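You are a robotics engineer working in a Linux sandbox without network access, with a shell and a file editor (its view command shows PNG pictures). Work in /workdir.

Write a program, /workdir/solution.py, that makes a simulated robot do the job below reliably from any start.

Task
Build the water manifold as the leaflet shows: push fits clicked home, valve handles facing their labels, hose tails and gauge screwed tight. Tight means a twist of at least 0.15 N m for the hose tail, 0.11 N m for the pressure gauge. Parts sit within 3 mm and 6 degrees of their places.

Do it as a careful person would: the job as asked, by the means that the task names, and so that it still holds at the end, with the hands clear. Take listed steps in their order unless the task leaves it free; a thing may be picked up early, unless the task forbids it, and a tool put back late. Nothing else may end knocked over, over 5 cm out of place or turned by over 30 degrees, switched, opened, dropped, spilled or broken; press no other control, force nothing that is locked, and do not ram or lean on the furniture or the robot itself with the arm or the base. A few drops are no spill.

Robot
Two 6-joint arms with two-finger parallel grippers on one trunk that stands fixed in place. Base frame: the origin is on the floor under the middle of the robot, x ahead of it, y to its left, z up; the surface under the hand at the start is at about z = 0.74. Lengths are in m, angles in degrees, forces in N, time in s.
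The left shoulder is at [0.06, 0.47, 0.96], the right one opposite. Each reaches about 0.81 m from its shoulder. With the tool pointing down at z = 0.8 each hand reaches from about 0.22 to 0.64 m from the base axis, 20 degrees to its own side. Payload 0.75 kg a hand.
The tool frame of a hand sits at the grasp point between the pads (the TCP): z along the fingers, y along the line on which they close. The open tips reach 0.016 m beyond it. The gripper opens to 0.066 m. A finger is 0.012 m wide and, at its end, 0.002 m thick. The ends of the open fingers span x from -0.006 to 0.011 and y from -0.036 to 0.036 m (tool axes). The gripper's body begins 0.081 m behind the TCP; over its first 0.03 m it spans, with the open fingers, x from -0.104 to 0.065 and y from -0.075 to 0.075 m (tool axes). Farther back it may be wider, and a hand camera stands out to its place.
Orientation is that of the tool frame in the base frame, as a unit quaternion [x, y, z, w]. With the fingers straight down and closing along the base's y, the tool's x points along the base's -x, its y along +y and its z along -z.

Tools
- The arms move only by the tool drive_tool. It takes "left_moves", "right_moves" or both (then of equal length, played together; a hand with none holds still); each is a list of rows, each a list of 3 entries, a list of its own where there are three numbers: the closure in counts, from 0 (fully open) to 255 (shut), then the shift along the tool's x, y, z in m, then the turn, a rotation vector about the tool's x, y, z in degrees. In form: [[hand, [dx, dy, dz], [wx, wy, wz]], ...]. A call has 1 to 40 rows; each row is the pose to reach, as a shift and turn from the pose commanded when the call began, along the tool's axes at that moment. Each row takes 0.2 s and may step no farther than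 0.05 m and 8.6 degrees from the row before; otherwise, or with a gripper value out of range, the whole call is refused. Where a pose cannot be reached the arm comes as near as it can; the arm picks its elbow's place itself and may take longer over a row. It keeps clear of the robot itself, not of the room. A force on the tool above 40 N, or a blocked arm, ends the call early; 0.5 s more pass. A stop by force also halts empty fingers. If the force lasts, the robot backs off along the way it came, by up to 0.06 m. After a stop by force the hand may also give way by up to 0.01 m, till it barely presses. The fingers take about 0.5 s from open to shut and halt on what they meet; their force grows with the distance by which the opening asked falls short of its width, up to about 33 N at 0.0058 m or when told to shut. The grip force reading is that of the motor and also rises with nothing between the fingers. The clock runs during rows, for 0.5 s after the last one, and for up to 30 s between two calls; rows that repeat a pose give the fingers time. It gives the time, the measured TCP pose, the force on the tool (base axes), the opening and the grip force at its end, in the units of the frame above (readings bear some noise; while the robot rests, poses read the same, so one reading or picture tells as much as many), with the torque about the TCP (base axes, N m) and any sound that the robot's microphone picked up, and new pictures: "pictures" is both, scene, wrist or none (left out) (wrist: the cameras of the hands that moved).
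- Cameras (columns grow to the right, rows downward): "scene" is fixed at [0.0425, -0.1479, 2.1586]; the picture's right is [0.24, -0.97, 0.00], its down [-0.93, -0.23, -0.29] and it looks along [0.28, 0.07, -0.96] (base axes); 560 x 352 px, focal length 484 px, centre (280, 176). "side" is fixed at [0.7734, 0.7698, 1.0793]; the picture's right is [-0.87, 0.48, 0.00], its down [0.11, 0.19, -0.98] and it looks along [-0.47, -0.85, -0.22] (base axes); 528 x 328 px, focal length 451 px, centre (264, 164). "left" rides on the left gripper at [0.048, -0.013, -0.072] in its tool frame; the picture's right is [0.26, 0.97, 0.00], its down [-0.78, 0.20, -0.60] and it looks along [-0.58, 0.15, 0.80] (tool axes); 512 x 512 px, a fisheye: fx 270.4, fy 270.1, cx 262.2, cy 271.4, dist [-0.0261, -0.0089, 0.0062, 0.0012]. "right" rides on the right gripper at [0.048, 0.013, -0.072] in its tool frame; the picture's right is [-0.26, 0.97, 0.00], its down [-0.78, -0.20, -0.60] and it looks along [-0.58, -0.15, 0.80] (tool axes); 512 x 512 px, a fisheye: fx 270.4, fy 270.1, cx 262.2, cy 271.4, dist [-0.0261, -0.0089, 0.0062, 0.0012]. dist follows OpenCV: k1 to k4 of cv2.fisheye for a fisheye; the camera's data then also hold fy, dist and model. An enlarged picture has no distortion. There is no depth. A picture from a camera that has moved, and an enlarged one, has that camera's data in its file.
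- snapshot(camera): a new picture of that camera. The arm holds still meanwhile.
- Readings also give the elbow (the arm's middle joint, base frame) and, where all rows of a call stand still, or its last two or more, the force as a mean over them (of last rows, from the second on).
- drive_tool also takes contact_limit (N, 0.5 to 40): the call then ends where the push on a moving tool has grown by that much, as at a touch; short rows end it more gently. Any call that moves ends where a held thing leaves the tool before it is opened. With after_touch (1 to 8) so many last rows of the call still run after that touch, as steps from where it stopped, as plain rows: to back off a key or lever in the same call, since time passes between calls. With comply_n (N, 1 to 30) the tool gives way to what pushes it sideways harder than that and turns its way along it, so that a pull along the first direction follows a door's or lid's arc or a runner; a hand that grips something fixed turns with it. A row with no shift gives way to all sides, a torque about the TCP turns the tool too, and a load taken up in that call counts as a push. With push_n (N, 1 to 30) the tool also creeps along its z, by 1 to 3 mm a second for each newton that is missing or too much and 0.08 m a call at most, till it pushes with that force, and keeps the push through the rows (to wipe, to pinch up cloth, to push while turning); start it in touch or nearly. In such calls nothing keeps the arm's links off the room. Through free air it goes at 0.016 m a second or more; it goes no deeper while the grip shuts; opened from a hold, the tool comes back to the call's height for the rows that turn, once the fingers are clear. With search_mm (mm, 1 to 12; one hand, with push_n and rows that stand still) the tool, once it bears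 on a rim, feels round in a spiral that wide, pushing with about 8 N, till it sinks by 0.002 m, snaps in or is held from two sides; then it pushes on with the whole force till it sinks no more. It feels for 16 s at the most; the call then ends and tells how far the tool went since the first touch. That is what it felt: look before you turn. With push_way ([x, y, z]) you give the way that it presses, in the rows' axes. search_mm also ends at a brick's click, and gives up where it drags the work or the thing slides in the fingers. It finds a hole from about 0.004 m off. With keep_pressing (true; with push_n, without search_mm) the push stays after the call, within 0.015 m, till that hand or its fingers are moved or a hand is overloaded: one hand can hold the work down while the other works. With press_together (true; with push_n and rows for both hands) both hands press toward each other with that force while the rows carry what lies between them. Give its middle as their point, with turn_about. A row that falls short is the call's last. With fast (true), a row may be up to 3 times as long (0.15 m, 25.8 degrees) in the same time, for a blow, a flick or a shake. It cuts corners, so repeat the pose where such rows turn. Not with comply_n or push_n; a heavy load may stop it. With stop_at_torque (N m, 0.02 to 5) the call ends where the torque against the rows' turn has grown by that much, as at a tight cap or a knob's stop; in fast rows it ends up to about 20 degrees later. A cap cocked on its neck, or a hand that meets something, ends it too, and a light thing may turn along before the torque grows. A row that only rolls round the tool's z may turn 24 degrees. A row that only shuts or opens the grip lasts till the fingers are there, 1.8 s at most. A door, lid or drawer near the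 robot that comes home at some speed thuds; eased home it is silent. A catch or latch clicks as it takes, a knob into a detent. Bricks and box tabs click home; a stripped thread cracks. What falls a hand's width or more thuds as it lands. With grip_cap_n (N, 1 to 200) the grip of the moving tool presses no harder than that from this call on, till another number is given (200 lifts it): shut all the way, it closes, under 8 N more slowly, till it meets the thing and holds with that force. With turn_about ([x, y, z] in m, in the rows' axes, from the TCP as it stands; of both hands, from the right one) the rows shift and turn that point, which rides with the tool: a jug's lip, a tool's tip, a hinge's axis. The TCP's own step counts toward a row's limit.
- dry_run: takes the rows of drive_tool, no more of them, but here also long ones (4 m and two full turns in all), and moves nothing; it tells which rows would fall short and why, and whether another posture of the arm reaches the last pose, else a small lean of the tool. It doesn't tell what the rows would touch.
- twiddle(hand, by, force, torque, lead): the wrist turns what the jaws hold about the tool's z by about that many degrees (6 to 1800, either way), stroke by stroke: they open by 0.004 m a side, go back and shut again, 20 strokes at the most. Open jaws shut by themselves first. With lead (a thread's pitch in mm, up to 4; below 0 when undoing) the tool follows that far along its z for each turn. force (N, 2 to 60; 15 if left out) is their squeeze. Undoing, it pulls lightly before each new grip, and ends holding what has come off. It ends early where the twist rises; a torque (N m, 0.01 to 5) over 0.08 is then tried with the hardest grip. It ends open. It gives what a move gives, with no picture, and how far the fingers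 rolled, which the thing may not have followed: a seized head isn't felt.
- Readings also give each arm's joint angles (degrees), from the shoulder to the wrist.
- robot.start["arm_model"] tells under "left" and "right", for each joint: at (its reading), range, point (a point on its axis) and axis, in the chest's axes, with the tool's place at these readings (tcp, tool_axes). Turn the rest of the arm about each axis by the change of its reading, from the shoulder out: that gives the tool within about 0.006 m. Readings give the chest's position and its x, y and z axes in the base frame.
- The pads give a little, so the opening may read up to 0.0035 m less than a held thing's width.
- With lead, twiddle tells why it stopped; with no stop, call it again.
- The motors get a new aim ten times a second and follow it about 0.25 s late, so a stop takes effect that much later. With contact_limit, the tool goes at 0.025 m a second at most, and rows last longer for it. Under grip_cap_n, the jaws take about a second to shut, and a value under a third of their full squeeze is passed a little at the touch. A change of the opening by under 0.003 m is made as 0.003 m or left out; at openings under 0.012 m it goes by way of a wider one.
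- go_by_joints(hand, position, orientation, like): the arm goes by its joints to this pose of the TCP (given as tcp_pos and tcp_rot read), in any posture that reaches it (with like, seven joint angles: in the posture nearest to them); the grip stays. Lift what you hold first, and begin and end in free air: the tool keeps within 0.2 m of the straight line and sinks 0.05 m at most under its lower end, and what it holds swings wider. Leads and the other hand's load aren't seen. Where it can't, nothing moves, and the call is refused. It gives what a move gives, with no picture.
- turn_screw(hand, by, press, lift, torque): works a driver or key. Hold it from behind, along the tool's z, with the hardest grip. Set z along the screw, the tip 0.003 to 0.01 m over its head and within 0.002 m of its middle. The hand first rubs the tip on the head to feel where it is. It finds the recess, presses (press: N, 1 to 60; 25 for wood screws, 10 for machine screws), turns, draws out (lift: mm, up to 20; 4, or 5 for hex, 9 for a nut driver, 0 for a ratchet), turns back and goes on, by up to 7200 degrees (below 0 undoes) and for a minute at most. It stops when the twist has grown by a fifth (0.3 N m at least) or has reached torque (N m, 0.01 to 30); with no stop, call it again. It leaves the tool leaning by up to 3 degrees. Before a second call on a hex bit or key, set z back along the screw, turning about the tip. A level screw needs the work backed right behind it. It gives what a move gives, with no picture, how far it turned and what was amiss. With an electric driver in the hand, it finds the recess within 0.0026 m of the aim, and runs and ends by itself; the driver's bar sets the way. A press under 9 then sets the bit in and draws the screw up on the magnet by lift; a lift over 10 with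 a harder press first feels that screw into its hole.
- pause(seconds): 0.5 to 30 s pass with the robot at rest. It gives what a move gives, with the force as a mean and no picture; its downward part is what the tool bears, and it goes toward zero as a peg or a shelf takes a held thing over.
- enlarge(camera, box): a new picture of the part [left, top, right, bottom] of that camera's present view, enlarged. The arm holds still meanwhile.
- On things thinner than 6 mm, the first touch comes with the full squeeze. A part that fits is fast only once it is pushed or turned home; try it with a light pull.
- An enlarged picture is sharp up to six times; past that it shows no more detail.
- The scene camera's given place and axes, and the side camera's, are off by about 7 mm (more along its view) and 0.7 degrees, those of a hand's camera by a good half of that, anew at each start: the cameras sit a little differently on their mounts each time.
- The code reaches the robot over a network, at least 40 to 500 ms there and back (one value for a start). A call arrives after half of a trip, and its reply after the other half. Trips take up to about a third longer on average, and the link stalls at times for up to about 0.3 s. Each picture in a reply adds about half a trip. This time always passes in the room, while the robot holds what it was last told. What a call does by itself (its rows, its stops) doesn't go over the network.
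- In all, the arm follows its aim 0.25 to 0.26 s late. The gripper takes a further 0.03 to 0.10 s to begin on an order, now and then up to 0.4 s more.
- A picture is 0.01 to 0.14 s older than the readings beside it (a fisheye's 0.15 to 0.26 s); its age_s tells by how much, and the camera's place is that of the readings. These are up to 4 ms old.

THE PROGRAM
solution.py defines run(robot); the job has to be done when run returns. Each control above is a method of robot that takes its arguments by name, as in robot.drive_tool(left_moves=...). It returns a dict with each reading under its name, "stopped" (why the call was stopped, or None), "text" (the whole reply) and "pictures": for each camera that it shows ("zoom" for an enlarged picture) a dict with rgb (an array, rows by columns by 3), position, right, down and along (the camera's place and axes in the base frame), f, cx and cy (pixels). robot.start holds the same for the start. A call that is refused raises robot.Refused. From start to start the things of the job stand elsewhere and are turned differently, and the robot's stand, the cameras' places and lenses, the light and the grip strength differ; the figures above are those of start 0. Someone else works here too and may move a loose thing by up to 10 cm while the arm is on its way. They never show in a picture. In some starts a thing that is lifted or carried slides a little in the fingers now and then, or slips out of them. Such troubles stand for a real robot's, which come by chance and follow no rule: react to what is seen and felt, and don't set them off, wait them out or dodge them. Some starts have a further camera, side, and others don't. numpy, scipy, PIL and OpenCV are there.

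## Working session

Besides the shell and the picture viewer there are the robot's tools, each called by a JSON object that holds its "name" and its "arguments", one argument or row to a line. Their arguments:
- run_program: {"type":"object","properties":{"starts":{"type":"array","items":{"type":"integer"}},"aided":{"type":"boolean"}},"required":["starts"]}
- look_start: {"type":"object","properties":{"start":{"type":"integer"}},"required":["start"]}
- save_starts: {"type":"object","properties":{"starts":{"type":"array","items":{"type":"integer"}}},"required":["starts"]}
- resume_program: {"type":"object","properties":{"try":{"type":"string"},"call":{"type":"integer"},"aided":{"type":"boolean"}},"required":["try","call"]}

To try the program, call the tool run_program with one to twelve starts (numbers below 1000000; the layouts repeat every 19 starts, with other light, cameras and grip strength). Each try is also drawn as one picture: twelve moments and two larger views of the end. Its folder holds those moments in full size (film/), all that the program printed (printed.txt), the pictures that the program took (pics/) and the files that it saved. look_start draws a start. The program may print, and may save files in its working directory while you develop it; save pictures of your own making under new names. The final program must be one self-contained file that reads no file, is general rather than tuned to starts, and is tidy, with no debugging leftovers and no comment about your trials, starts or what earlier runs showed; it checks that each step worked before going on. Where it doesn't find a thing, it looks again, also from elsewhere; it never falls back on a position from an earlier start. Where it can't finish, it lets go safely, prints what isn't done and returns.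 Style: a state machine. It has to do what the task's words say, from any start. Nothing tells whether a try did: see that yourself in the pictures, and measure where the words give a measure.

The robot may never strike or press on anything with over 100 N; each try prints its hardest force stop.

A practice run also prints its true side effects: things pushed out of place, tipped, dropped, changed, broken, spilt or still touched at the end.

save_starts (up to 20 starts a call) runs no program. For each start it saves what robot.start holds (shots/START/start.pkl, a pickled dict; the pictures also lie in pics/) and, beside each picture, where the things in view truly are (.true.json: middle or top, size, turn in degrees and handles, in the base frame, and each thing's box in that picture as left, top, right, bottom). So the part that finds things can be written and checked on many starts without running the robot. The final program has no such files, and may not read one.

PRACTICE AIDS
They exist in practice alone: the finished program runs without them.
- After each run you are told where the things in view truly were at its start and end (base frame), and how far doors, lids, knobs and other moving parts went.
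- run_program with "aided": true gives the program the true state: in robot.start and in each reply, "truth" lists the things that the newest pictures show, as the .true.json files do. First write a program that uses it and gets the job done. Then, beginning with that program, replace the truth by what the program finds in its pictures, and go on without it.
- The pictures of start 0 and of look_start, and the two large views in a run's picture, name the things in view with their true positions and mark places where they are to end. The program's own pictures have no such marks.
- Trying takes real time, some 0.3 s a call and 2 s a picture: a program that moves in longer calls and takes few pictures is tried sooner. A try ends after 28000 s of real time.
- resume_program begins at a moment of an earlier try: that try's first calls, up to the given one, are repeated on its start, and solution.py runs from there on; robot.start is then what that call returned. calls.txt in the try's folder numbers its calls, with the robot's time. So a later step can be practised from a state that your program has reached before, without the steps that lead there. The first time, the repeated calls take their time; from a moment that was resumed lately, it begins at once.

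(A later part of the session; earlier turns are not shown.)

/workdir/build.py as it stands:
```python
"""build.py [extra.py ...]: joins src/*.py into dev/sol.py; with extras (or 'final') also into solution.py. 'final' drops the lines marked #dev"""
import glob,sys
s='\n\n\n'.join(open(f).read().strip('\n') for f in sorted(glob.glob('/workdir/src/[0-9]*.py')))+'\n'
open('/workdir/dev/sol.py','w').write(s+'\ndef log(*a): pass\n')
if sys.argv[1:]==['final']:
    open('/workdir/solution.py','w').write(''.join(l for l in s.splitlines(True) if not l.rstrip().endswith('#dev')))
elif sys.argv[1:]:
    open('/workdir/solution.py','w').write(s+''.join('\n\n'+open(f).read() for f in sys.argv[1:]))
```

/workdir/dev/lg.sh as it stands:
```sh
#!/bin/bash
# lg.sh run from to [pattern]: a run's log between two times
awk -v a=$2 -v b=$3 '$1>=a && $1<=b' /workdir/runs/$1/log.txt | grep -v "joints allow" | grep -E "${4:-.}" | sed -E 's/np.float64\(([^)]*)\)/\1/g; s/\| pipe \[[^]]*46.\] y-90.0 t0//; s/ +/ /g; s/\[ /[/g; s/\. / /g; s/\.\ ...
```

```bash
cd /workdir && cat src/30_models.py
```

```text
# ------------------------------------------------------------------- the board and the parts
TABLE_EDGE, BOARD_TOP, STRIP_TOP, PLATE_TOP, PIPE_AXIS, SOCKET_TOP = -225, 12, 24, 26, 47.5, 80     # mm
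SOCKET_X, SOCKET_Y = 12, (127.5, 42.5, -42.5, -127.5)
STRIPS = ((15, 250, 95, ((-70, 13.5), (0, 13.5), (70, 13.5))),      # x, y, half length, holes
          (15, -250, 95, ((-70, 8.5), (0, 8.5), (70, 8.5))),
          (-15, -320, 65, ((-40, 13.5), (40, 7))))
PIPE_FRAME = shift(SOCKET_X * MM, 0, PIPE_AXIS * MM) @ rx(-90)


def sleeve(z0, z1, r, material, frame, edge=0):
    corners = ((z0, 0), (z0, r - edge), (z0 + edge, r), (z1 - edge, r), (z1, r - edge), (z1, 0))
    return Revolved([c + (material,) for c in dict.fromkeys(corners)], frame)


def socket_solid(y):
    profile = [(-24, 16.65, 'pvc'), (-1.2, 16.65, 'pvc'), (0, 15.5, 'pvc'), (0, 13.8, 'pvc'), (-1.1, 12.7, 'pvc'),
               (-18, 12.7, 'bore'), (-18, 0, 'bore')]
    return Revolved(profile, shift(SOCKET_X * MM, y * MM, SOCKET_TOP * MM))


def board_solids():
    solids = [cuboid((-55, 55), (-190, 190), (BOARD_TOP, PLATE_TOP), 'wood'),
              cuboid((-185, 145), (-400, 400), (0, BOARD_TOP), 'board'),
              Revolved([(-167.5, 15.2, 'pvc'), (166, 15.2, 'pvc')], PIPE_FRAME),
              sleeve(166, 186, 18.6, 'blue', PIPE_FRAME, 1.5), sleeve(-185.5, -167.5, 18.6, 'pvc', PIPE_FRAME, 1.5),
              sleeve(78, 92, 16.4, 'steel', PIPE_FRAME), sleeve(-92, -78, 16.4, 'steel', PIPE_FRAME)]
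    for y, label in zip(SOCKET_Y, ('red', 'blue', 'yellow', 'white')):
        solids += [cuboid((-48, -28), (y - 35, y + 35), (PLATE_TOP, PLATE_TOP + 0.2), label),
                   sleeve(y - 28.2, y + 28.2, 16.7, 'pvc', PIPE_FRAME), socket_solid(y)]
    for x, y, half, holes in STRIPS:
        solids.append(cuboid((x - half, x + half), (y - 20, y + 20), (BOARD_TOP, STRIP_TOP), 'wood'))
        solids += [Revolved([(STRIP_TOP + 0.05, r, 'hole'), (STRIP_TOP + 0.05, 0, 'hole')],
                            shift((x + along) * MM, y * MM)) for along, r in holes]
    return solids


BOARD = board_solids()
TABLE = [cuboid((TABLE_EDGE, 580), (-620, 615), (-30, 0), 'table')]
CLEATS = [((x * x0, x * x1), (y * y0, y * y1), (0, 22)) for x in (-1, 1) for y in (-1, 1)
          for x0, x1, y0, y1 in ((55, 66, 160, 201), (25, 55, 190, 201))]
TRIM = [cuboid(*cleat, 'cleat') for cleat in CLEATS]
TRIM += [cuboid((-20, 44), (y - 7, y + 7), (PLATE_TOP, PLATE_TOP + 1), 'white') for y in (-85, 85)]
LEAFLET = (0, 2), (-212, 212), (0, 302)     # about the middle of its foot, before it leans back
LEAFLET_LEAN = 30
SUPPORTS = [box((TABLE_EDGE, 580), (-620, 615), (-60, 0)), box((-185, 145), (-400, 400), (-60, BOARD_TOP)),
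            box((-55, 55), (-190, 190), (0, PLATE_TOP))]
SUPPORTS += [box((x - half, x + half), (y - 20, y + 20), (0, STRIP_TOP)) for x, y, half, _ in STRIPS]
SUPPORTS += [box((x * 25, x * 67), (y * 160, y * 202), (0, 21)) for x in (-1, 1) for y in (-1, 1)]
FIXTURES = SUPPORTS + [drum(-186, 186, 18).moved(PIPE_FRAME), box((-600, 900), (640, 900), (-60, 900))]
FIXTURES += [drum(PIPE_AXIS, SOCKET_TOP, 16.6).moved(shift(SOCKET_X * MM, y * MM)) for y in SOCKET_Y]


DIRECTIONS = np.array([rz(137.5 * k)[:3, :3] @ (np.sqrt(1 - z * z), 0, z)
                       for k, z in enumerate(np.linspace(-1, 1, 150))])      # spread evenly over a sphere


def ground(xy, margin):
    """The height of what parts may rest on, with its raised areas grown by the margin."""
    height = np.max([(np.abs(xy - b.frame[:2, 3]) < b.half[:2] + margin).all(-1) * (b.frame[2, 3] + b.half[2])
                     for b in SUPPORTS], 0)
    for x, y, _, holes in STRIPS:
        for along, r in holes:
            height[norm(xy - np.array([x + along, y]) * MM, axis=-1) < r * MM - margin] = BOARD_TOP * MM
    return height


class Kind:
    """A kind of part. Its frame has z along its axis, pointing up once it is fitted, and its origin
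    at its lower end. Sizes are given in mm.

    hull: (z0, z1, r) of the drums that contain it. stations: (z, r, cost) of the places to grip it.
    lying: (tilt, roll) of the ways it rests on its side. seat: how deep it goes into or over the
    part below it. squeeze: the force to hold it with.
    """

    def __init__(self, name, family, solids, hull, stations, lying, seat, squeeze=200, handle=(), backs=(0, 4, 8, 11)):
        self.name, self.family, self.solids, self.squeeze = name, family, solids, squeeze
        self.length, self.seat = hull[-1][1] * MM, seat * MM
        self.radius = max(r for _, _, r in hull) * MM
        self.stations, self.backs = np.array(stations) * [MM, MM, 1], np.array(backs) * MM
        self.blocks = [drum(*d) for d in hull] + [box(*b) for b in handle]
        self.is_round = not handle
        self.middle = np.array([0, 0, self.length / 2])
        self.size = np.hypot(self.length / 2, self.radius) + 0.005 * bool(handle)
        ring = rad(np.arange(0, 360, 15))
        rims = [(r * np.cos(a), r * np.sin(a), z) for z0, z1, r in hull
                for z in np.linspace(z0, z1, 2 + int((z1 - z0) / 8)) for a in ring]
        self.corners = np.array(rims + [c for b in handle for c in itertools.product(*b)]) * MM
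        self.upright = self.resting(shift())
        self.lying = [self.resting(ry(tilt) @ rz(roll)) for tilt, roll in lying]
        self.rests = [self.upright, self.resting(ry(180))] + self.lying
        self.rests += [self.resting(ry(90) @ rz(roll)) for roll in (-75, -38, 0, 38, 75) if handle]
        self.count = 3 if family in ('washer', 'tail') else 1
        self.templates = {}

    def resting(self, T):
        """The part, turned by T, on the plane z = 0 with its middle over the origin."""
        x, y, _ = apply(T, self.middle)
        return shift(-x, -y, -apply(T, self.corners)[:, 2].min()) @ T

    def reversed(self, T):
        return T @ shift(z=self.length) @ ry(180)

    def rarity(self, T):
        """A small count against the ways in which a part seldom rests."""
        propped = not self.is_round and T[2, 0] < -0.1
        return 0.1 * (propped or T[2, 2] < (0.9 if self.family in ('washer', 'gauge') else -0.9))

    def template(self, T):
        """The points of the surface that show in a camera that sees the part at T: places, materials, weights."""
        k = (DIRECTIONS @ (inv(T)[:3, 3] - self.middle)).argmax()
        if k not in self.templates:
            far, step = 1.0, self.size / 13
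            u, v = np.mgrid[-13:14, -13:14].reshape(2, -1) * step
            way = DIRECTIONS[k]
            eye = shift(*self.middle) @ rz(heading(way)) @ ry(180 + deg(np.arccos(way[2]))) @ shift(z=-far)
            rays = unit(np.c_[u, v, 0 * u + far])
            depth, mat, _ = cast([(self.solids, inv(eye))], rays)
            i = np.flatnonzero(mat)
            telling = np.isin(mat[i], [MAT[m] for m in ('red', 'blue', 'yellow')]) & (self.family != 'adaptor')
            self.templates[k] = apply(eye, rays[i] * depth[i, None]), mat[i], (1 + telling) * (step / MM) ** 2
        return self.templates[k]


def riser_kind(colour, n):
    profile = [(15, 0, 'bore'), (15, 10.1, 'bore'), (0, 10.1, 'bore'), (0, 11.45, 'pvc'), (0.9, 12.35, 'pvc'),
               (n - 33.2, 12.35, 'pvc'), (n - 20.9, 12.35, colour), (n - 0.9, 12.35, 'pvc'), (n, 11.45, 'pvc'),
               (n, 10.1, 'pvc'), (n - 15, 10.1, 'bore'), (n - 15, 0, 'bore')]
    stations = [(z, 12.5, abs(z - 0.5 * n - 8) / 60) for z in np.arange(n - 11, 10, -11)]
    return Kind(colour + ' riser', 'riser', [Revolved(profile)], [(0, n, 12.5)], stations, [(90, 0)], 18)


def valve_kind(colour):
    profile = [(18, 0, 'bore'), (18, 12.7, 'bore'), (1.1, 12.7, 'bore'), (0, 13.8, 'pvc'), (0, 15.5, 'pvc'),
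               (1.2, 16.65, 'pvc'), (18.3, 16.65, 'pvc'), (22.1, 19.45, 'pvc'), (44.2, 19.45, 'pvc'), (50.9, 12.9, 'pvc'),
               (62.3, 12.9, 'pvc'), (63.1, 12.1, 'pvc'), (63.1, 9, 'pvc'), (48, 9, 'bore'), (48, 0, 'bore')]
    handle = (-35.6, -27.9), (-4.8, 4.8), (12.8, 55.2)
    solids = [Revolved(profile), cuboid(*handle, colour),
              Revolved([(17, 7.8, colour), (27.9, 7.8, colour)], shift(z=34 * MM) @ ry(-90))]
    return Kind(colour + ' valve', 'valve', solids, [(0, 20, 16.7), (20, 45.5, 19.5), (45.5, 49, 16.5), (49, 63, 13)],
                [(33, 19.5, 0), (58, 12.9, 0.8), (61, 12.9, 1.4), (9, 16.7, 0.8), (4, 16.7, 1.3)], [(90, 116), (90, -116)], 18,
                handle=[handle, ((-28, -18), (-7.5, 7.5), (26.5, 41.5))])


RISERS = [riser_kind('red', 55), riser_kind('blue', 72), riser_kind('yellow', 90)]
VALVES = [valve_kind(colour) for colour in ('red', 'blue', 'yellow')]
ADAPTOR = Kind('gauge adaptor', 'adaptor', [Revolved(
    [(0, 0, 'blue'), (0, 11.5, 'blue'), (1, 12.45, 'blue'), (18.5, 12.45, 'blue'), (18.5, 16.65, 'blue'),
     (43.5, 16.65, 'blue'), (44.3, 15.9, 'blue'), (44.3, 10.4, 'blue'), (44.3, 6.25, 'brass'), (32, 6.25, 'black'),
     (32, 0, 'black')])],
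    [(0, 18.5, 12.5), (18.5, 44.3, 16.7)], [(33, 16.7, 0), (27, 16.7, 0.1), (9, 12.5, 1)], [(90, 0)], 18)
WASHER = Kind('strainer washer', 'washer', [Revolved(
    [(0, 0, 'steel'), (0, 4.75, 'steel'), (2.2, 7.38, 'steel'), (10.45, 7.38, 'steel'), (10.45, 11.3, 'black'),
     (11.15, 12, 'black'), (17.3, 12, 'black'), (18, 11.3, 'black'), (18, 7.2, 'black'), (17.3, 6.5, 'black'),
     (10.9, 6.5, 'black'), (10.9, 0, 'mesh')])],
    [(0, 2.2, 5), (2.2, 10.5, 7.4), (10.5, 18, 12)], [(14.5, 12, 0)], [(67, 0)], 10.45, squeeze=3, backs=(9, 11, 12.5))
WEDGED = [rz(azimuth + 20 * k) @ shift(MM, 0, 14.5 * MM) @ ry(tilt) @ shift(*-WASHER.middle)
          for k, tilt in enumerate((28, 46)) for azimuth in range(0, 360, 40)]      # a washer caught askew over its seat
TAIL = Kind('hose tail', 'tail', [Revolved(
    [(15.2, 0, 'shade'), (15.2, 13.45, 'shade'), (0, 13.45, 'shade'), (0, 16.8, 'grey'), (1.2, 18.2, 'grey'),
     (17.8, 18.2, 'grey'), (19.1, 17.2, 'grey'), (19.1, 6.4, 'grey'), (26.3, 6.4, 'grey'), (26.3, 7.6, 'grey'),
     (33.2, 6.25, 'grey'), (33.2, 7.6, 'grey'), (40.2, 6.25, 'grey'), (40.2, 7.6, 'grey'), (46.9, 6.25, 'grey'),
     (46.9, 4.8, 'grey'), (35, 4.8, 'shade'), (35, 0, 'shade')])],
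    [(0, 19, 18.2), (19, 44, 7.6), (44, 47, 6.3)], [(10, 18, 0), (33, 7.5, 0.8)], [(111, 0)], 16.1)
GAUGE = Kind('pressure gauge', 'gauge', [Revolved(
    [(0, 0, 'brass'), (0, 5, 'brass'), (1, 6, 'brass'), (9.6, 6, 'brass'), (9.6, 8.7, 'brass'), (16, 8.7, 'brass'),
     (16, 19.5, 'black'), (17.5, 21, 'black'), (34.5, 21, 'black'), (36.3, 19.2, 'black'), (36.3, 0, 'white')])],
    [(0, 9.6, 6), (9.6, 16, 9.5), (16, 36.3, 21)], [(27, 21, 0)], [(90, 0), (47, 0)], 8)
KINDS = RISERS + [ADAPTOR] + VALVES + [WASHER, TAIL, GAUGE]


# ---------------------------------------------------------------------------------- the hand
WIDEST = 0.066
FINGER = ((15, (-1.1, 9), 0, 1), (-35, (-18.6, 19), 4.7, 18.2),      # z, x range, inner face, thickness
          (-50, (-24, 29), 6.1, 24), (-81, (-24, 29), 6.1, 24))


def finger_solids(opening, sections=FINGER, grow=1.0):
    y = opening / MM / 2
    return [Convex([(x + np.sign(x - 4) * grow, side * (y + face), z + grow) for z, xs, inner, thick in sections
                    for x in xs for face in (inner - grow, inner + thick + grow)], 'finger') for side in (-1, 1)]


def hand_spheres():
    """Groups of spheres (x, y, z, r, jaw) that cover the hand; those with a jaw ride with that finger."""
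    def row(a, b, n):
        return list(np.linspace(a, b, n))
    groups = []
    for s in (-1, 1):
        groups.append([p for x0, x1 in ((-5, -5), (2.5, 3), (10, 11)) for p in
                       row((x0, s, 15, 1, s), (x1, 5 * s, -4, 4.5, s), 5)])
        groups.append([p for x0, x1 in ((-6, -16), (3, 2), (11, 21)) for p in
                       row((x0, 7.5 * s, -11, 7, s), (x1, 17 * s, -45, 13, s), 4)]
                      + [(x, 18 * s, -66, 16, s) for x in (-11, 13)])
        groups.append([(x, s * y, -94, 21, 0) for x in (-15, 12) for y in (12, 37, 62)])
    groups.append([(54, y, -76, 15, 0) for y in (-13, 13)] + [(36, 0, -84, 14, 0)])
    groups.append([(x, y, z, 21, 0) for x, z in ((-100, -111), (-75, -122)) for y in (-11, 11)]
                  + [(-45, 0, -128, 22, 0)])
    groups.append([(-5, 0, -122, 32, 0), (0, 0, -160, 46, 0), (0, 0, -200, 46, 0)])
    return [np.array(group, float) * [MM, MM, MM, MM, 1] for group in groups]


def finger_faces():
    """Groups of points on the inner faces of the fingers, which come nearest to what they grip."""
    (z0, xs0, inner0, _), (z1, xs1, inner1, _) = FINGER[:2]
    rows = np.linspace((z0, inner0, *xs0), (z1, inner1, *xs1), 12)
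    return [np.array([(x * MM, s * inner * MM, z * MM, 0, s) for z, inner, *xs in rows for x in np.linspace(*xs, 4)])
            for s in (-1, 1)]


HAND, FACES = hand_spheres(), finger_faces()


def tidy(kind, T):
    """The same pose, with a round part turned about its axis so that its y is level."""
    if not kind.is_round:
        return T
    tilt = angle_between(T[:3, 2], [0, 0, 1])
    return shift(*T[:3, 3]) @ rz(heading(T[:3, 2])) @ ry(tilt) @ rz(-heading(T[:3, 2]) * (tilt < 20))


def at_rest(kind, T, margin):
    """The pose in which a part that is let down as at T comes to rest, with its middle over the same point."""
    x, y, _ = apply(T, kind.middle)
    turned = pose(T[:3, :3], (0, 0, 0))
    tilts = np.array([rx(a) @ ry(b) for a in (0, -2, 2) for b in (0, -2, 2)])
    for _ in range(14):
        trials = (tilts @ turned)[:, :3, :3]
        points = np.einsum('nij,kj->nki', trials, kind.corners - kind.middle)
        heights = (ground(points[..., :2] + [x, y], margin) - points[..., 2]).max(1)
        k = (heights + 0.12 * MM * norm(tilts[:, :2, 2], axis=1) / rad(2)).argmin()
        turned = tilts[k] @ turned
        if k == 0:
            break
    return shift(x, y, heights[k]) @ turned @ shift(*-kind.middle)


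def upright_to(T, place):
    """The place, turned about its axis to be as near to T as it can."""
    turned = (inv(place) @ T)[:2, :2]
    return place @ rz(deg(np.arctan2(turned[1, 0] - turned[0, 1], turned[0, 0] + turned[1, 1])))
```

```bash
cd /workdir && cat runs/028_start10/printed.txt | head -20; bash dev/lg.sh 028_start10 0 200 "found|survey|TROUBLE|##|locate|again" 150 | head -70; ls runs/028_start10/pics | head -40; ls runs/028_start10
```

```text
gauge adaptor: it is nowhere to be seen
gauge adaptor: it is nowhere to be seen
gauge adaptor: it is nowhere to be seen
Not done: gauge adaptor, red valve, blue valve, yellow valve, strainer washer on the red valve, strainer washer on the blue valve, strainer washer on the yellow valve, hose tail on the yellow valve, hose tail on the blue valve, hose tail on the red valve, pressure gauge
 0.0 ## start red riser
 4.3 ## survey red riser
 4.3 found blue riser 1675 0.97 0.79 [-8 499 13]
 4.3 found blue valve 1657 0.89 0.7 [-175 286 31]
 4.3 found red valve 1621 0.86 0.8 [-124 425 19]
 4.3 found yellow riser 1838 0.98 0.75 [-131 188 25]
 4.3 found yellow valve 1524 0.84 0.69 [99 123 32]
 4.3 found red riser 1147 0.96 0.71 [-91 131 25]
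 4.3 found pressure gauge 538 0.81 0.54 [-12 -394 30]
 4.3 found hose tail 345 0.93 0.38 [-147 133 27]
 4.3 found hose tail 309 0.84 0.34 [-190 -142 21]
 4.3 found strainer washer 261 1.0 0.54 [-105 -353 21]
 4.3 found strainer washer 246 0.96 0.56 [-84 -212 21]
 4.3 found strainer washer 228 0.95 0.53 [-113 -263 21]
 4.3 found hose tail 158 0.73 0.27 [-57 -321 47]
 4.3 survey 13 missing ['gauge adaptor']
 4.3 ## calibrate red riser
 37.0 ## choose red riser
 37.0 ## pick red riser
 44.9 locate red riser [(1.34, 0.75), (1.24, 0.65), (1.23, 0.66)] 0.58 [0.4 -0.4 1.2] [0.1 0.8 0.2]
 52.9 ## fit red riser
 73.1 ## check_fit red riser
 73.1 ## choose red riser
 73.1 ## pick blue riser
 78.5 locate blue riser [(1.62, 0.95), (1.03, 0.57)] 0.67 [-0.5 -0.4 0.3] [-0.1 -0.3 -0.6]
 84.8 ## fit blue riser
 106.4 ## check_fit blue riser
 106.4 ## choose blue riser
 106.4 ## pick yellow riser
 111.9 locate yellow riser [(1.44, 0.76), (0.87, 0.54)] 0.68 [0.6 0.8 0.4] [-0.7 -1.8 -0.2]
 118.5 ## fit yellow riser
 139.9 ## check_fit yellow riser
 139.9 ## choose yellow riser
 139.9 ## search gauge adaptor
 184.5 TROUBLE it is nowhere to be seen
 184.5 ## recover gauge adaptor
 185.9 ## survey gauge adaptor
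 187.6 found hose tail 387 0.89 0.39 [-190 -142 21]
 187.6 found hose tail 202 0.8 0.28 [-57 -322 47]
 187.6 survey 13 missing ['gauge adaptor']
 187.6 ## choose gauge adaptor
 187.6 ## search gauge adaptor
000_left.json
000_left.png
000_right.json
000_right.png
000_scene.json
000_scene.png
000_side.json
000_side.png
003_scene.json
003_scene.png
004_zoom.json
004_zoom.png
005_zoom.json
005_zoom.png
006_zoom.json
006_zoom.png
007_zoom.json
007_zoom.png
008_zoom.json
008_zoom.png
009_zoom.json
009_zoom.png
010_zoom.json
010_zoom.png
011_zoom.json
011_zoom.png
012_zoom.json
012_zoom.png
013_zoom.json
013_zoom.png
016_left.json
016_left.png
018_left.json
018_left.png
021_left.json
021_left.png
025_right.json
025_right.png
027_right.json
027_right.png
calls.pkl
calls.txt
ck0.pkl
ck1.pkl
ck2.pkl
ck3.pkl
film
film.png
log.txt
pics
printed.txt
solution.py
trouble184.pkl
trouble236.pkl
trouble288.pkl
```

```bash
cd /workdir && cat dev/world.py dev/t32.py dev/at.py; ls shots
```

```text
from truth import *
import t18,sol
sol.log=lambda *a:None
WORLDS=pickle.load(open('/workdir/dev/worlds.pkl','rb')); OWN={k.name:k for k in KINDS}
def leaflet_blocks(L): return [box((0,30),(-215,215),(-10,305)).moved(L)]
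PL={}
def world(s):
    w=WORLDS[s]; arms=[Arm(t18.fake(s),side,w['B']) for side in('left','right')]
    plan=PL.setdefault(0,None) or Planner(arms); PL[0]=plan; plan.arms=arms; plan.leaflet=leaflet_blocks(w['L']); plan.parts=[Part(OWN[n],T) for n,T in w['parts']]
    for a in arms: a.q=PARKED.copy()
    return arms,plan
def dumped(path):
    d=pickle.load(open(path if path.startswith('/') else '/workdir/runs/'+path,'rb')); arms,plan=world(0)
    for a,(side,q,board,offsets,opening,mount) in zip(arms,d['arms']): a.q,a.board,a.offsets,a.opening,a.mount=q,board,offsets,opening,mount
    plan.leaflet=[Block(f,h) for f,h in d['leaflet']]; plan.parts=[]
    for n,T,st in d['parts']: p=Part(OWN[n],T); p.state=st; plan.parts.append(p)
    return arms,plan,d
SLOTS=[x for st in leaflet_steps() for x in st]
"""the detector on all views against the truth lists"""
from data import *
import sol,sys,time
said=[]; sol.log=lambda *a:said.append(a)
for n in names()[int(sys.argv[1])::2]:
    t0=time.process_time(); said.clear()
    big,small,seen,tr=load(n); B=true_board(tr); seen=refine([big],BOARD,seen,spread(2,0.2),[(TABLE,seen)],pitch=6).T
    ev=Evidence(big,seen,[(BOARD+TRIM,seen),(TABLE,seen)]); L=ev.leaflet(); ev.explain([cuboid(*LEAFLET,'paper')],L)
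    ps=ev.parts([k for k in KINDS for _ in range(k.count)]); out=[k.name+' MISSING' for k in KINDS if sum(p.kind is k for p in ps)<k.count]
    for p in ps:
        c=[(norm(apply(inv(B),x['centre'])-apply(p.T,true_mid(p.kind))),x['tilt']) for x in tr if x['name'] in NAMES and NAMES[x['name']].name==p.kind.name]
        d,t=min(c) if c else (9,0); a=angle_between(p.T[:3,2],[0,0,1])
        if d>0.005 or abs(a-t)>12: out.append(f'{p.kind.name} {d*1000:.0f}mm {a:.0f}/{t:.0f} alt{len(p.others)}')
    print(n,f'{time.process_time()-t0:.0f}s',(L[:2,3]*1000).round(),min(a[3] for a in said),min(a[4] for a in said),out,flush=True)
"""at.py cols scale run:t[:w|z[:k]] ... : a sheet of the zooms taken last before those times (k: so many earlier; w: the wide picture before it)"""
import sys,cv2,numpy as np,glob,os
def find(run,t,kind='z',k=0):
    d=f'/workdir/runs/{run}/'; en=[float(l.split()[1]) for l in open(d+'calls.txt') if 'enlarge' in l]
    pics=sorted(glob.glob(d+'pics/*.png'),key=lambda f:int(os.path.basename(f).split('_')[0])); zooms=[i for i,f in enumerate(pics) if 'zoom' in f]
    j=next((i for i,x in enumerate(en) if x>=t),len(en))-k; z=zooms[j]
    return (next(f for f in pics[z::-1] if 'zoom' not in f) if kind=='w' else pics[z]),en[j]
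if __name__=='__main__':
    cols=int(sys.argv[1]); sc=float(sys.argv[2]); ims=[]; run=None
    for a in sys.argv[3:]:
        r,t,kind,k=(a.split(':')+['',''])[:4]; run=r or run; f,t=find(run,float(t),kind,-int(k or 0))
        im=cv2.imread(f); im=(255*(im/255.)**0.6).astype(np.uint8); cv2.putText(im,f'{run[4:]} {os.path.basename(f)[:-4]} t{t:.0f}',(4,22),0,0.8,(0,255,255),2); ims.append(im)
    h=max(i.shape[0] for i in ims); w=max(i.shape[1] for i in ims)
    ims=[np.pad(i,((0,h-i.shape[0]),(0,w-i.shape[1]),(0,0))) for i in ims]
    while len(ims)%cols: ims.append(ims[0]*0)
    cv2.imwrite('/workdir/pics/a.png',cv2.resize(np.vstack([np.hstack(ims[i:i+cols]) for i in range(0,len(ims),cols)]),None,fx=sc,fy=sc,interpolation=cv2.INTER_AREA))
0
1
10
11
12
13
14
15
16
17
18
2
3
4
5
6
7
8
9
```

```bash
cd /workdir && python - <<'E'
import cv2,numpy as np
d='runs/028_start10/pics/'
ims=[cv2.imread(d+f'{i:03d}_zoom.png') for i in range(4,14)]
s=cv2.imread(d+'003_scene.png'); print(s.shape,[i.shape for i in ims])
ims=[cv2.resize(s,(ims[0].shape[1],ims[0].shape[0]))]+ims+[ims[0]*0]
cv2.imwrite('pics/a.png',cv2.resize(np.vstack([np.hstack(ims[i:i+3]) for i in range(0,12,3)]),None,fx=0.8,fy=0.8))
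E
cat dev/data.py; grep -E "CHECK|TROUBLE" runs/028_start10/log.txt; awk 'NR<30' runs/028_start10/calls.txt | cut -c1-150
```

```text
(352, 560, 3) [(352, 560, 3), (352, 560, 3), (352, 560, 3), (352, 560, 3), (352, 560, 3), (352, 560, 3), (352, 560, 3), (352, 560, 3), (352, 560, 3), (352, 560, 3)]
"""collects the stitched overhead views of all runs into views/NAME.pkl"""
from truth import *
import os
os.makedirs('/workdir/dev/views',exist_ok=True)
def pic(f):
    d=json.load(open(f.replace('.png','.json'))); d['rgb']=cv2.imread(f)[...,::-1].copy(); return d
def layout_truth(s):
    out=[]
    files=glob.glob(f'/workdir/shots/{s%19}/pics/*.true.json')
    lists=[json.load(open(f))['things'] for f in files]
    lists+=[pickle.load(open(d+'/log.pkl','rb'))['truth'] for d in glob.glob('/workdir/runs/012_start*')+glob.glob('/workdir/runs/022_start*') if int(d.split('start')[1])%19==s%19]
    for l in lists:
        for x in l:
            if not any(y['name']==x['name'] and norm(np.subtract(x['centre'],y['centre']))<0.012 for y in out): out.append(x)
    return out
class Replay:
    def __init__(s,files): s.files=list(files)
    def enlarge(s,**k): return dict(pictures=dict(zoom=pic(s.files.pop(0))))
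def load(name):
    L=pickle.load(open(f'/workdir/dev/views/{name}.pkl','rb')); return View(L['big']),View(L['small']),L['seen'],layout_truth(L['start'])
def asdict(v):
    r,d,a,p=v.stated[:3].T; return dict(rgb=v.rgb,f=v.focal[0],fy=v.focal[1],cx=v.centre[0],cy=v.centre[1],right=r,down=d,along=a,position=p)
def names(): return sorted((os.path.basename(f)[:-4] for f in glob.glob('/workdir/dev/views/*.pkl')),key=int)
if __name__=='__main__':
  for d in sorted(glob.glob('/workdir/runs/0*_start*')):
    s=int(d.split('start')[1])
    if os.path.exists(f'/workdir/dev/views/{s}.pkl'): continue
    fs=sorted(glob.glob(d+'/pics/*.png'))
    sc=[i for i,f in enumerate(fs) if f.endswith('_scene.png') and not f.endswith('000_scene.png') and i+1<len(fs) and 'zoom' in fs[i+1]]
    if not sc or int(os.path.basename(d)[:3])<11: continue
    view=View(pic(fs[sc[0]])); seen=find_board(view)
    try: big=stitched_view(Replay([f for f in fs[sc[0]+1:] if 'zoom' in f]),'scene',view,seen)
    except Exception as e: print(d,e); continue
    pickle.dump(dict(big=asdict(big),small=asdict(view),seen=seen,start=s),open(f'/workdir/dev/views/{s}.pkl','wb'))
    print(s,s%19,big.rgb.shape,inv(seen)[:3,3].round(2),len([x for x in layout_truth(s) if x['name'] in NAMES]),any('leaflet' in x['name'] for x in layout_truth(s)))
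  37.0 CHECKPOINT 0 call 26
  73.1 CHECKPOINT 1 call 54
 106.4 CHECKPOINT 2 call 80
 139.9 CHECKPOINT 3 call 104
 184.5 TROUBLE it is nowhere to be seen
 235.9 TROUBLE it is nowhere to be seen
 288.0 TROUBLE it is nowhere to be seen
1 2.2 s go_by_joints
2 4.3 s go_by_joints
3 4.4 s snapshot
4 4.6 s enlarge
5 4.8 s enlarge
6 4.9 s enlarge
7 5.1 s enlarge
8 5.2 s enlarge
9 5.4 s enlarge
10 5.5 s enlarge
11 5.7 s enlarge
12 5.9 s enlarge
13 6.0 s enlarge
14 15.5 s go_by_joints
15 16.5 s drive_tool
16 18.9 s go_by_joints
17 19.9 s drive_tool
18 23.3 s go_by_joints
19 24.3 s drive_tool
20 26.7 s go_by_joints
21 28.9 s go_by_joints
22 30.0 s drive_tool
23 32.0 s go_by_joints
24 33.0 s drive_tool
25 36.0 s go_by_joints
26 37.0 s drive_tool
27 41.3 s go_by_joints
28 43.7 s go_by_joints
29 44.9 s drive_tool
```

View /workdir/pics/a.png

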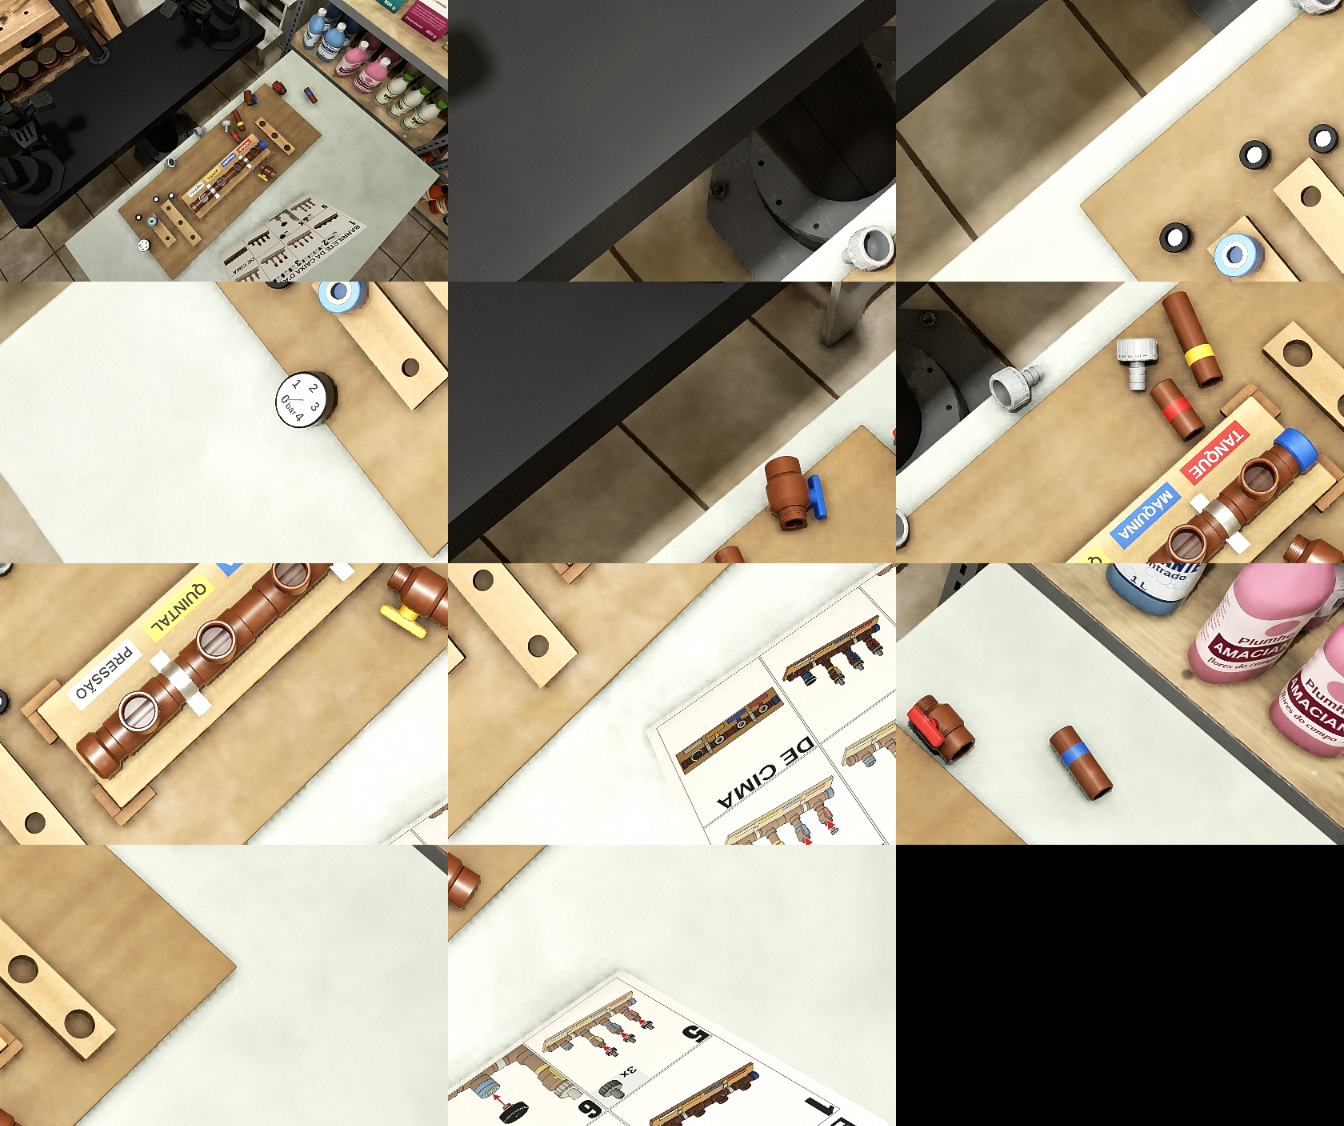

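```bash
cd /workdir && python build.py && cd dev && OMP_NUM_THREADS=1 timeout 500 python data.py; ls views; sed -n 1,80p ../src/20_fitting.py
```

```text
11 11 (872, 1437, 3) [0.1 0.1 1.1] 14 False
7 7 (1261, 1302, 3) [-0.35 -0.37  1.36] 14 False
0 0 (927, 1463, 3) [-0.42 -0.12  1.43] 14 False
10 10 (1145, 1451, 3) [ 0.14 -0.14  1.09] 14 False
13 13 (888, 1497, 3) [0.23 0.09 1.05] 14 False
14 14 (1404, 753, 3) [-0.07 -0.11  1.16] 14 False
16 16 (1131, 1498, 3) [-0.39 -0.12  1.08] 14 False
17 17 (678, 1363, 3) [-0.02  0.01  1.04] 14 False
0.pkl
1.pkl
10.pkl
1007.pkl
1008.pkl
1010.pkl
1011.pkl
1012.pkl
1013.pkl
1016.pkl
1020.pkl
1023.pkl
1024.pkl
1026.pkl
11.pkl
13.pkl
14.pkl
16.pkl
17.pkl
2.pkl
2002.pkl
2005.pkl
2006.pkl
2007.pkl
2009.pkl
2010.pkl
2013.pkl
21.pkl
3.pkl
4.pkl
40.pkl
5.pkl
6.pkl
7.pkl
8.pkl
9.pkl
# ---------------------------------------------------------------- fitting shapes to pictures
def features(rgb):
    """Red and blue against green, and brightness: logarithms, so that light cancels in a contrast."""
    log = np.log(np.asarray(rgb, np.float32) + 12)
    r, g, b = log[..., 0], log[..., 1], log[..., 2]
    return np.stack([r - g, b - g, 0.1 * (r + g + b)], -1)


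LOOKS = features([colour[:3] for colour in COLOURS.values()])


def lookup(image, uv):
    flat = (uv.reshape(-1, 2) - 0.5).astype(np.float32)
    rows = np.resize(flat, (len(flat) // 1024 + 1, 1024, 2))
    values = cv2.remap(image, rows, None, cv2.INTER_LINEAR, borderMode=cv2.BORDER_REPLICATE)
    return values.reshape(rows.shape[0] * 1024, -1)[:len(flat)].reshape(uv.shape[:-1] + (-1,))


class View:
    """A picture with its camera's optics."""

    def __init__(self, picture):
        self.rgb = picture['rgb']
        self.size = np.array(self.rgb.shape[1::-1])
        self.f = picture['f']
        self.focal = np.array([self.f, picture.get('fy', self.f)])
        self.centre = np.array([picture['cx'], picture['cy']])
        self.fisheye = np.array(picture['dist']) if picture.get('model') == 'fisheye' else None
        u, _, v = np.linalg.svd(np.array([picture[k] for k in ('right', 'down', 'along')], float).T)
        self.stated = pose(u @ v, picture['position'])
        self.blurred = {}

    def bend(self, angle):
        k, a = self.fisheye, np.minimum(angle, 1.3) ** 2
        return 1 + a * (k[0] + a * (k[1] + a * (k[2] + a * k[3])))

    def project(self, points):
        if self.fisheye is None:
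            return self.centre + self.focal * points[..., :2] / np.maximum(points[..., 2:], 1e-4)
        r = np.maximum(np.hypot(points[..., :1], points[..., 1:2]), 1e-12)
        angle = np.arctan2(r, points[..., 2:])
        return self.centre + self.focal * points[..., :2] * (angle * self.bend(angle) / r)

    def rays(self, uv):
        xy = (uv - self.centre) / self.focal
        if self.fisheye is None:
            return unit(np.concatenate([xy, np.ones_like(xy[..., :1])], -1))
        angle = r = np.maximum(np.hypot(xy[..., :1], xy[..., 1:]), 1e-12)
        for _ in range(4):
            angle = r / self.bend(angle)
        return np.concatenate([xy / r * np.sin(angle), np.cos(angle)], -1)

    def smooth(self, sigma):
        """The colours and the features of the picture, blurred."""
        if sigma not in self.blurred:
            if sigma > 1.2:
                rgb, look = self.smooth(1.2)
                self.blurred[sigma] = rgb, cv2.GaussianBlur(look, (0, 0), sigma)
            else:
                rgb = cv2.GaussianBlur(self.rgb.astype(np.float32), (0, 0), sigma)
                self.blurred[sigma] = rgb, features(rgb)
        return self.blurred[sigma]

    def shows(self, uv, margin=4):
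        u, v = uv[..., 0], uv[..., 1]
        ok = (u > margin) & (v > margin) & (u < self.size[0] - margin) & (v < self.size[1] - margin)
        if self.fisheye is not None:
            ok &= np.hypot(u - self.centre[0], v - self.centre[1]) < 1.06 * self.f - margin
        return ok


class Edges:
    """The edges of a body that a view should show, with the contrast expected across each."""

    def __init__(self, view, solids, T, others, pitch=5.0, most=1000):
        eye = inv(T)[:3, 3]
        lines = [s.outline(eye, pitch * max(norm(s.centre - eye) - 0.4 * s.size, 0.08) / view.f)
                 for s in solids]
        points, tangent = (np.vstack(column) for column in zip(*lines))
        seen = apply(T, points)
```

```bash
cd /workdir && sed -n 80,203p src/20_fitting.py; sed -n 1,32p src/10_shapes.py
```

```text
        seen = apply(T, points)
        uv, far = view.project(seen), norm(seen, axis=1)
        bodies = [(solids, T)] + list(others)
        i = np.flatnonzero(view.shows(uv) & (seen[:, 2] > 0.01))
        i = i[np.linspace(0, len(i) - 1, min(len(i), 4 * most)).astype(int)]
        i = i[cast(bodies, seen[i] / far[i, None])[0] > far[i] - 0.6 * MM]
        i = i[np.linspace(0, len(i) - 1, min(len(i), 2 * most)).astype(int)]
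        along = view.project(apply(T, points[i] + 1e-4 * tangent[i])) - uv[i]
        across = unit(along[:, ::-1] * [1, -1] + 1e-12)
        beside = cast(bodies, view.rays(np.vstack([uv[i] + 1.5 * across, uv[i] - 1.5 * across])))
        (da, db), (ma, mb), (na, nb) = (np.split(column, 2) for column in beside)
        da, db = np.minimum(da, 9), np.minimum(db, 9)
        keep = (ma != mb) | (np.abs(da - db) > 0.004 + 0.02 * far[i]) | ((na * nb).sum(1) < 0.75)
        keep &= (ma != MAT['black']) | (mb != MAT['black'])
        keep &= np.abs(np.minimum(da, db) - far[i]) < 0.005 + 8 * far[i] / view.f
        keep &= norm(along, axis=1) > 0.25e-4 * view.f / far[i]
        if np.all(solids[0].mat == MAT['finger']):
            keep &= (points[i, 2] > -0.03) & (np.minimum(ma, mb) == MAT['unknown'])
            ma, mb = (np.where(m == MAT['unknown'], MAT['white'], m) for m in (ma, mb))
        else:
            keep &= (ma != MAT['finger']) & (mb != MAT['finger'])
        self.view, self.points, self.across = view, points[i][keep], across[keep]
        contrast = LOOKS[ma[keep]] - LOOKS[mb[keep]]
        self.strength = norm(contrast, axis=1)
        self.signed = (np.minimum(ma, mb)[keep] > 0) & (self.strength > 0.07)
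        self.way = unit(contrast + 1e-9)

    def place(self, T):
        """The edges' pixels, and how these move with a small motion of the body."""
        steps = np.vstack([np.zeros(3), 1e-5 * np.eye(3)])
        uv = self.view.project(apply(T, self.points[:, None] + steps))
        moves = np.swapaxes(uv[:, 1:] - uv[:, :1], 1, 2) / 1e-5
        return uv[:, 0], np.concatenate([moves, np.cross(self.points[:, None], moves)], 2)

    def match(self, contrast):
        """How well measured contrasts (edges by trials by features) suit the expected ones, 0 to 1."""
        size = np.sqrt(np.einsum('ijk,ijk->ij', contrast, contrast)) + 1e-6
        part = (contrast @ self.way[:, :, None].astype(np.float32))[..., 0]
        signed = np.maximum(part, 0) * (0.3 + 0.7 * (part / size) ** 2)
        scale = np.clip(0.35 * self.strength, 0.04, 0.3)[:, None].astype(np.float32)
        return np.where(self.signed[:, None], signed / (signed + scale), 0.6 * size / (size + 0.1))

    def candidates(self, T, reach):
        """Up to three edges of the picture across each model edge: offsets in pixels and their worth."""
        uv = self.view.project(apply(T, self.points))
        s = np.arange(-reach - 2, reach + 2.01, 0.5)
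        line = uv[:, None] + s[:, None] * self.across[:, None]
        aside = self.across[:, None, ::-1] * [1.3, -1.3]
        colours, looks = (sum(lookup(image, line + k * aside) for k in (-1, 0, 1)) / 3
                          for image in self.view.smooth(0.8))
        worth = self.match(looks[:, 6:] - looks[:, :-6])[:, 1:-1]
        slope = norm(colours[:, 2:] - colours[:, :-2], axis=2)[:, 2:-2]
        before, here, after = slope[:, :-2], slope[:, 1:-1], slope[:, 2:]
        worth = worth * ((here >= before) & (here > after)) * here / (here + 1.5)
        offset = s[4:-4] + 0.25 * (after - before) / np.maximum(2 * here - before - after, 1e-6)
        best = np.argsort(-worth, axis=1)[:, :3]
        return uv, np.take_along_axis(offset, best, 1), np.take_along_axis(worth, best, 1)


class Fit:
    """A body's pose in the camera's frame, its covariance, and the share of its edges that were found."""

    def __init__(self, T, cov, share, count):
        self.T, self.cov, self.share, self.count = T, cov, share, count


def search(views, solids, T, cov, others=(), rounds=6, trials=300):
    """Coarse alignment: draws poses from the prior and narrows in on those that suit the pictures."""
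    random = np.random.default_rng(1)
    sets = [e for e in (Edges(v, solids, T, others, 8, 130) for v in views) if len(e.points) > 4]
    if not sets:
        return T
    placed = [e.place(T) for e in sets]
    prior = np.linalg.inv(cov)
    mean, wide = np.zeros(6), cov
    for k in range(rounds):
        d = mean + random.standard_normal((trials * (3 if k == 0 else 1), 6)) @ np.linalg.cholesky(wide).T
        d[0] = mean
        score, total = 0, 0
        for e, (uv, J) in zip(sets, placed):
            blur = np.sqrt(((J @ wide) * J).sum() / len(J) / 2)
            sigma = min((1.2, 2.0, 3.0, 4.5), key=lambda s: abs(s - 0.3 * blur))
            look, across = e.view.smooth(sigma)[1], (1.4 * sigma * e.across[:, None]).astype(np.float32)
            at = (uv[:, None] + (J @ d.T).transpose(0, 2, 1)).astype(np.float32)
            contrast = lookup(look, at + across) - lookup(look, at - across)
            score = score + (e.match(contrast) * e.view.shows(at)).sum(0)
            total += len(uv)
        score = score / total - 0.002 * ((d @ prior) * d).sum(1)
        elite = d[np.argsort(-score)[:trials // 15]]
        mean = elite[:6].mean(0)
        wide = 0.7 * np.cov(elite.T) + 0.15 * wide
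    return T @ twist(elite[0])


def refine(views, solids, T, cov, others=(), start=None, reaches=(7, 3), pitch=5.0):
    """Fine alignment on the pictures' edges, with the prior (T, cov)."""
    prior, now = np.linalg.inv(cov), T if start is None else start
    info, found, count = prior, 0, 0
    for reach in reaches:
        sets = [e for e in (Edges(v, solids, now, others, pitch) for v in views) if len(e.points) > 4]
        if not sets:
            break
        seen = [e.candidates(now, reach) for e in sets]
        for sigma in np.geomspace(0.6 * reach, max(0.7, 0.15 * reach), 5):
            info, pull, found, count = prior.copy(), -prior @ untwist(inv(T) @ now), 0, 0
            for e, (origin, offset, worth) in zip(sets, seen):
                uv, J = e.place(now)
                miss = offset - ((uv - origin) * e.across).sum(1)[:, None]
                weight = worth * np.exp(-0.25 * (miss / sigma) ** 2)
                i = np.arange(len(uv)), weight.argmax(1)
                miss, weight, J = miss[i], weight[i], np.einsum('ni,nik->nk', e.across, J)
                info += J.T @ (J * weight[:, None]) * 0.3
                pull += J.T @ (weight * miss) * 0.3
                votes = np.where(e.signed, 1, 0.4)
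                found += np.minimum(weight / np.where(e.signed, 0.3, 0.15), 1) @ votes
                count += votes.sum()
            now = now @ twist(np.linalg.solve(info, pull))
    return Fit(now, np.linalg.inv(info), found / max(count, 1), count)


def align(views, solids, T, cov, others=()):
    return refine(views, solids, T, cov, others, search(views, solids, T, cov, others))


# ------------------------------------------------------------------------------------ shapes
COLOURS = dict(     # red, green, blue, and how far the hue and the brightness vary
    unknown=(120, 120, 120, 0.01, 0.01), finger=(14, 14, 14, 0.01, 0.01),
    table=(175, 177, 157, 0.022, 0.05), board=(138, 106, 68, 0.04, 0.07), wood=(188, 148, 94, 0.05, 0.08),
    cleat=(140, 88, 52, 0.08, 0.1), hole=(70, 53, 34, 0.07, 0.12), pvc=(90, 46, 26, 0.17, 0.15),
    bore=(26, 16, 12, 0.15, 0.15), red=(165, 35, 32, 0.3, 0.15), blue=(46, 90, 155, 0.22, 0.16),
    yellow=(209, 175, 50, 0.2, 0.13), white=(230, 229, 224, 0.05, 0.07), grey=(140, 139, 131, 0.03, 0.1),
    shade=(48, 48, 44, 0.06, 0.2), black=(22, 20, 17, 0.11, 0.16), brass=(130, 96, 32, 0.15, 0.15),
    steel=(155, 152, 140, 0.06, 0.14), paper=(186, 178, 160, 0.025, 0.06), mesh=(205, 205, 198, 0.05, 0.16))
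MAT = {name: i for i, name in enumerate(COLOURS)}


class Revolved:
    """A solid of revolution about its own z. The profile runs from the bottom over the
    outside to the top: (z, r, material of the stretch that ends here), in mm."""

    def __init__(self, profile, frame=shift()):
        self.profile, self.frame, self.back = profile, frame, np.linalg.inv(frame)
        self.z, self.r = (np.array([p[k] for p in profile], float) * MM for k in (0, 1))
        self.mat = np.array([MAT[p[2]] for p in profile[1:]])
        self.centre = apply(frame, [0, 0, (self.z.min() + self.z.max()) / 2])
        self.size = np.hypot(np.ptp(self.z) / 2, self.r.max())
        dz, dr = np.diff(self.z), np.diff(self.r)
        self.flat = np.abs(dz) < 1e-7
        self.slope = dr / np.where(self.flat, 1, dz)
        self.normal = unit(np.stack([dz, -dr], 1))

    def moved(self, T):
        return Revolved(self.profile, T @ self.frame)

    def hit(self, eye, rays):
        o, d = apply(self.back, eye), rays @ self.back[:3, :3].T
```

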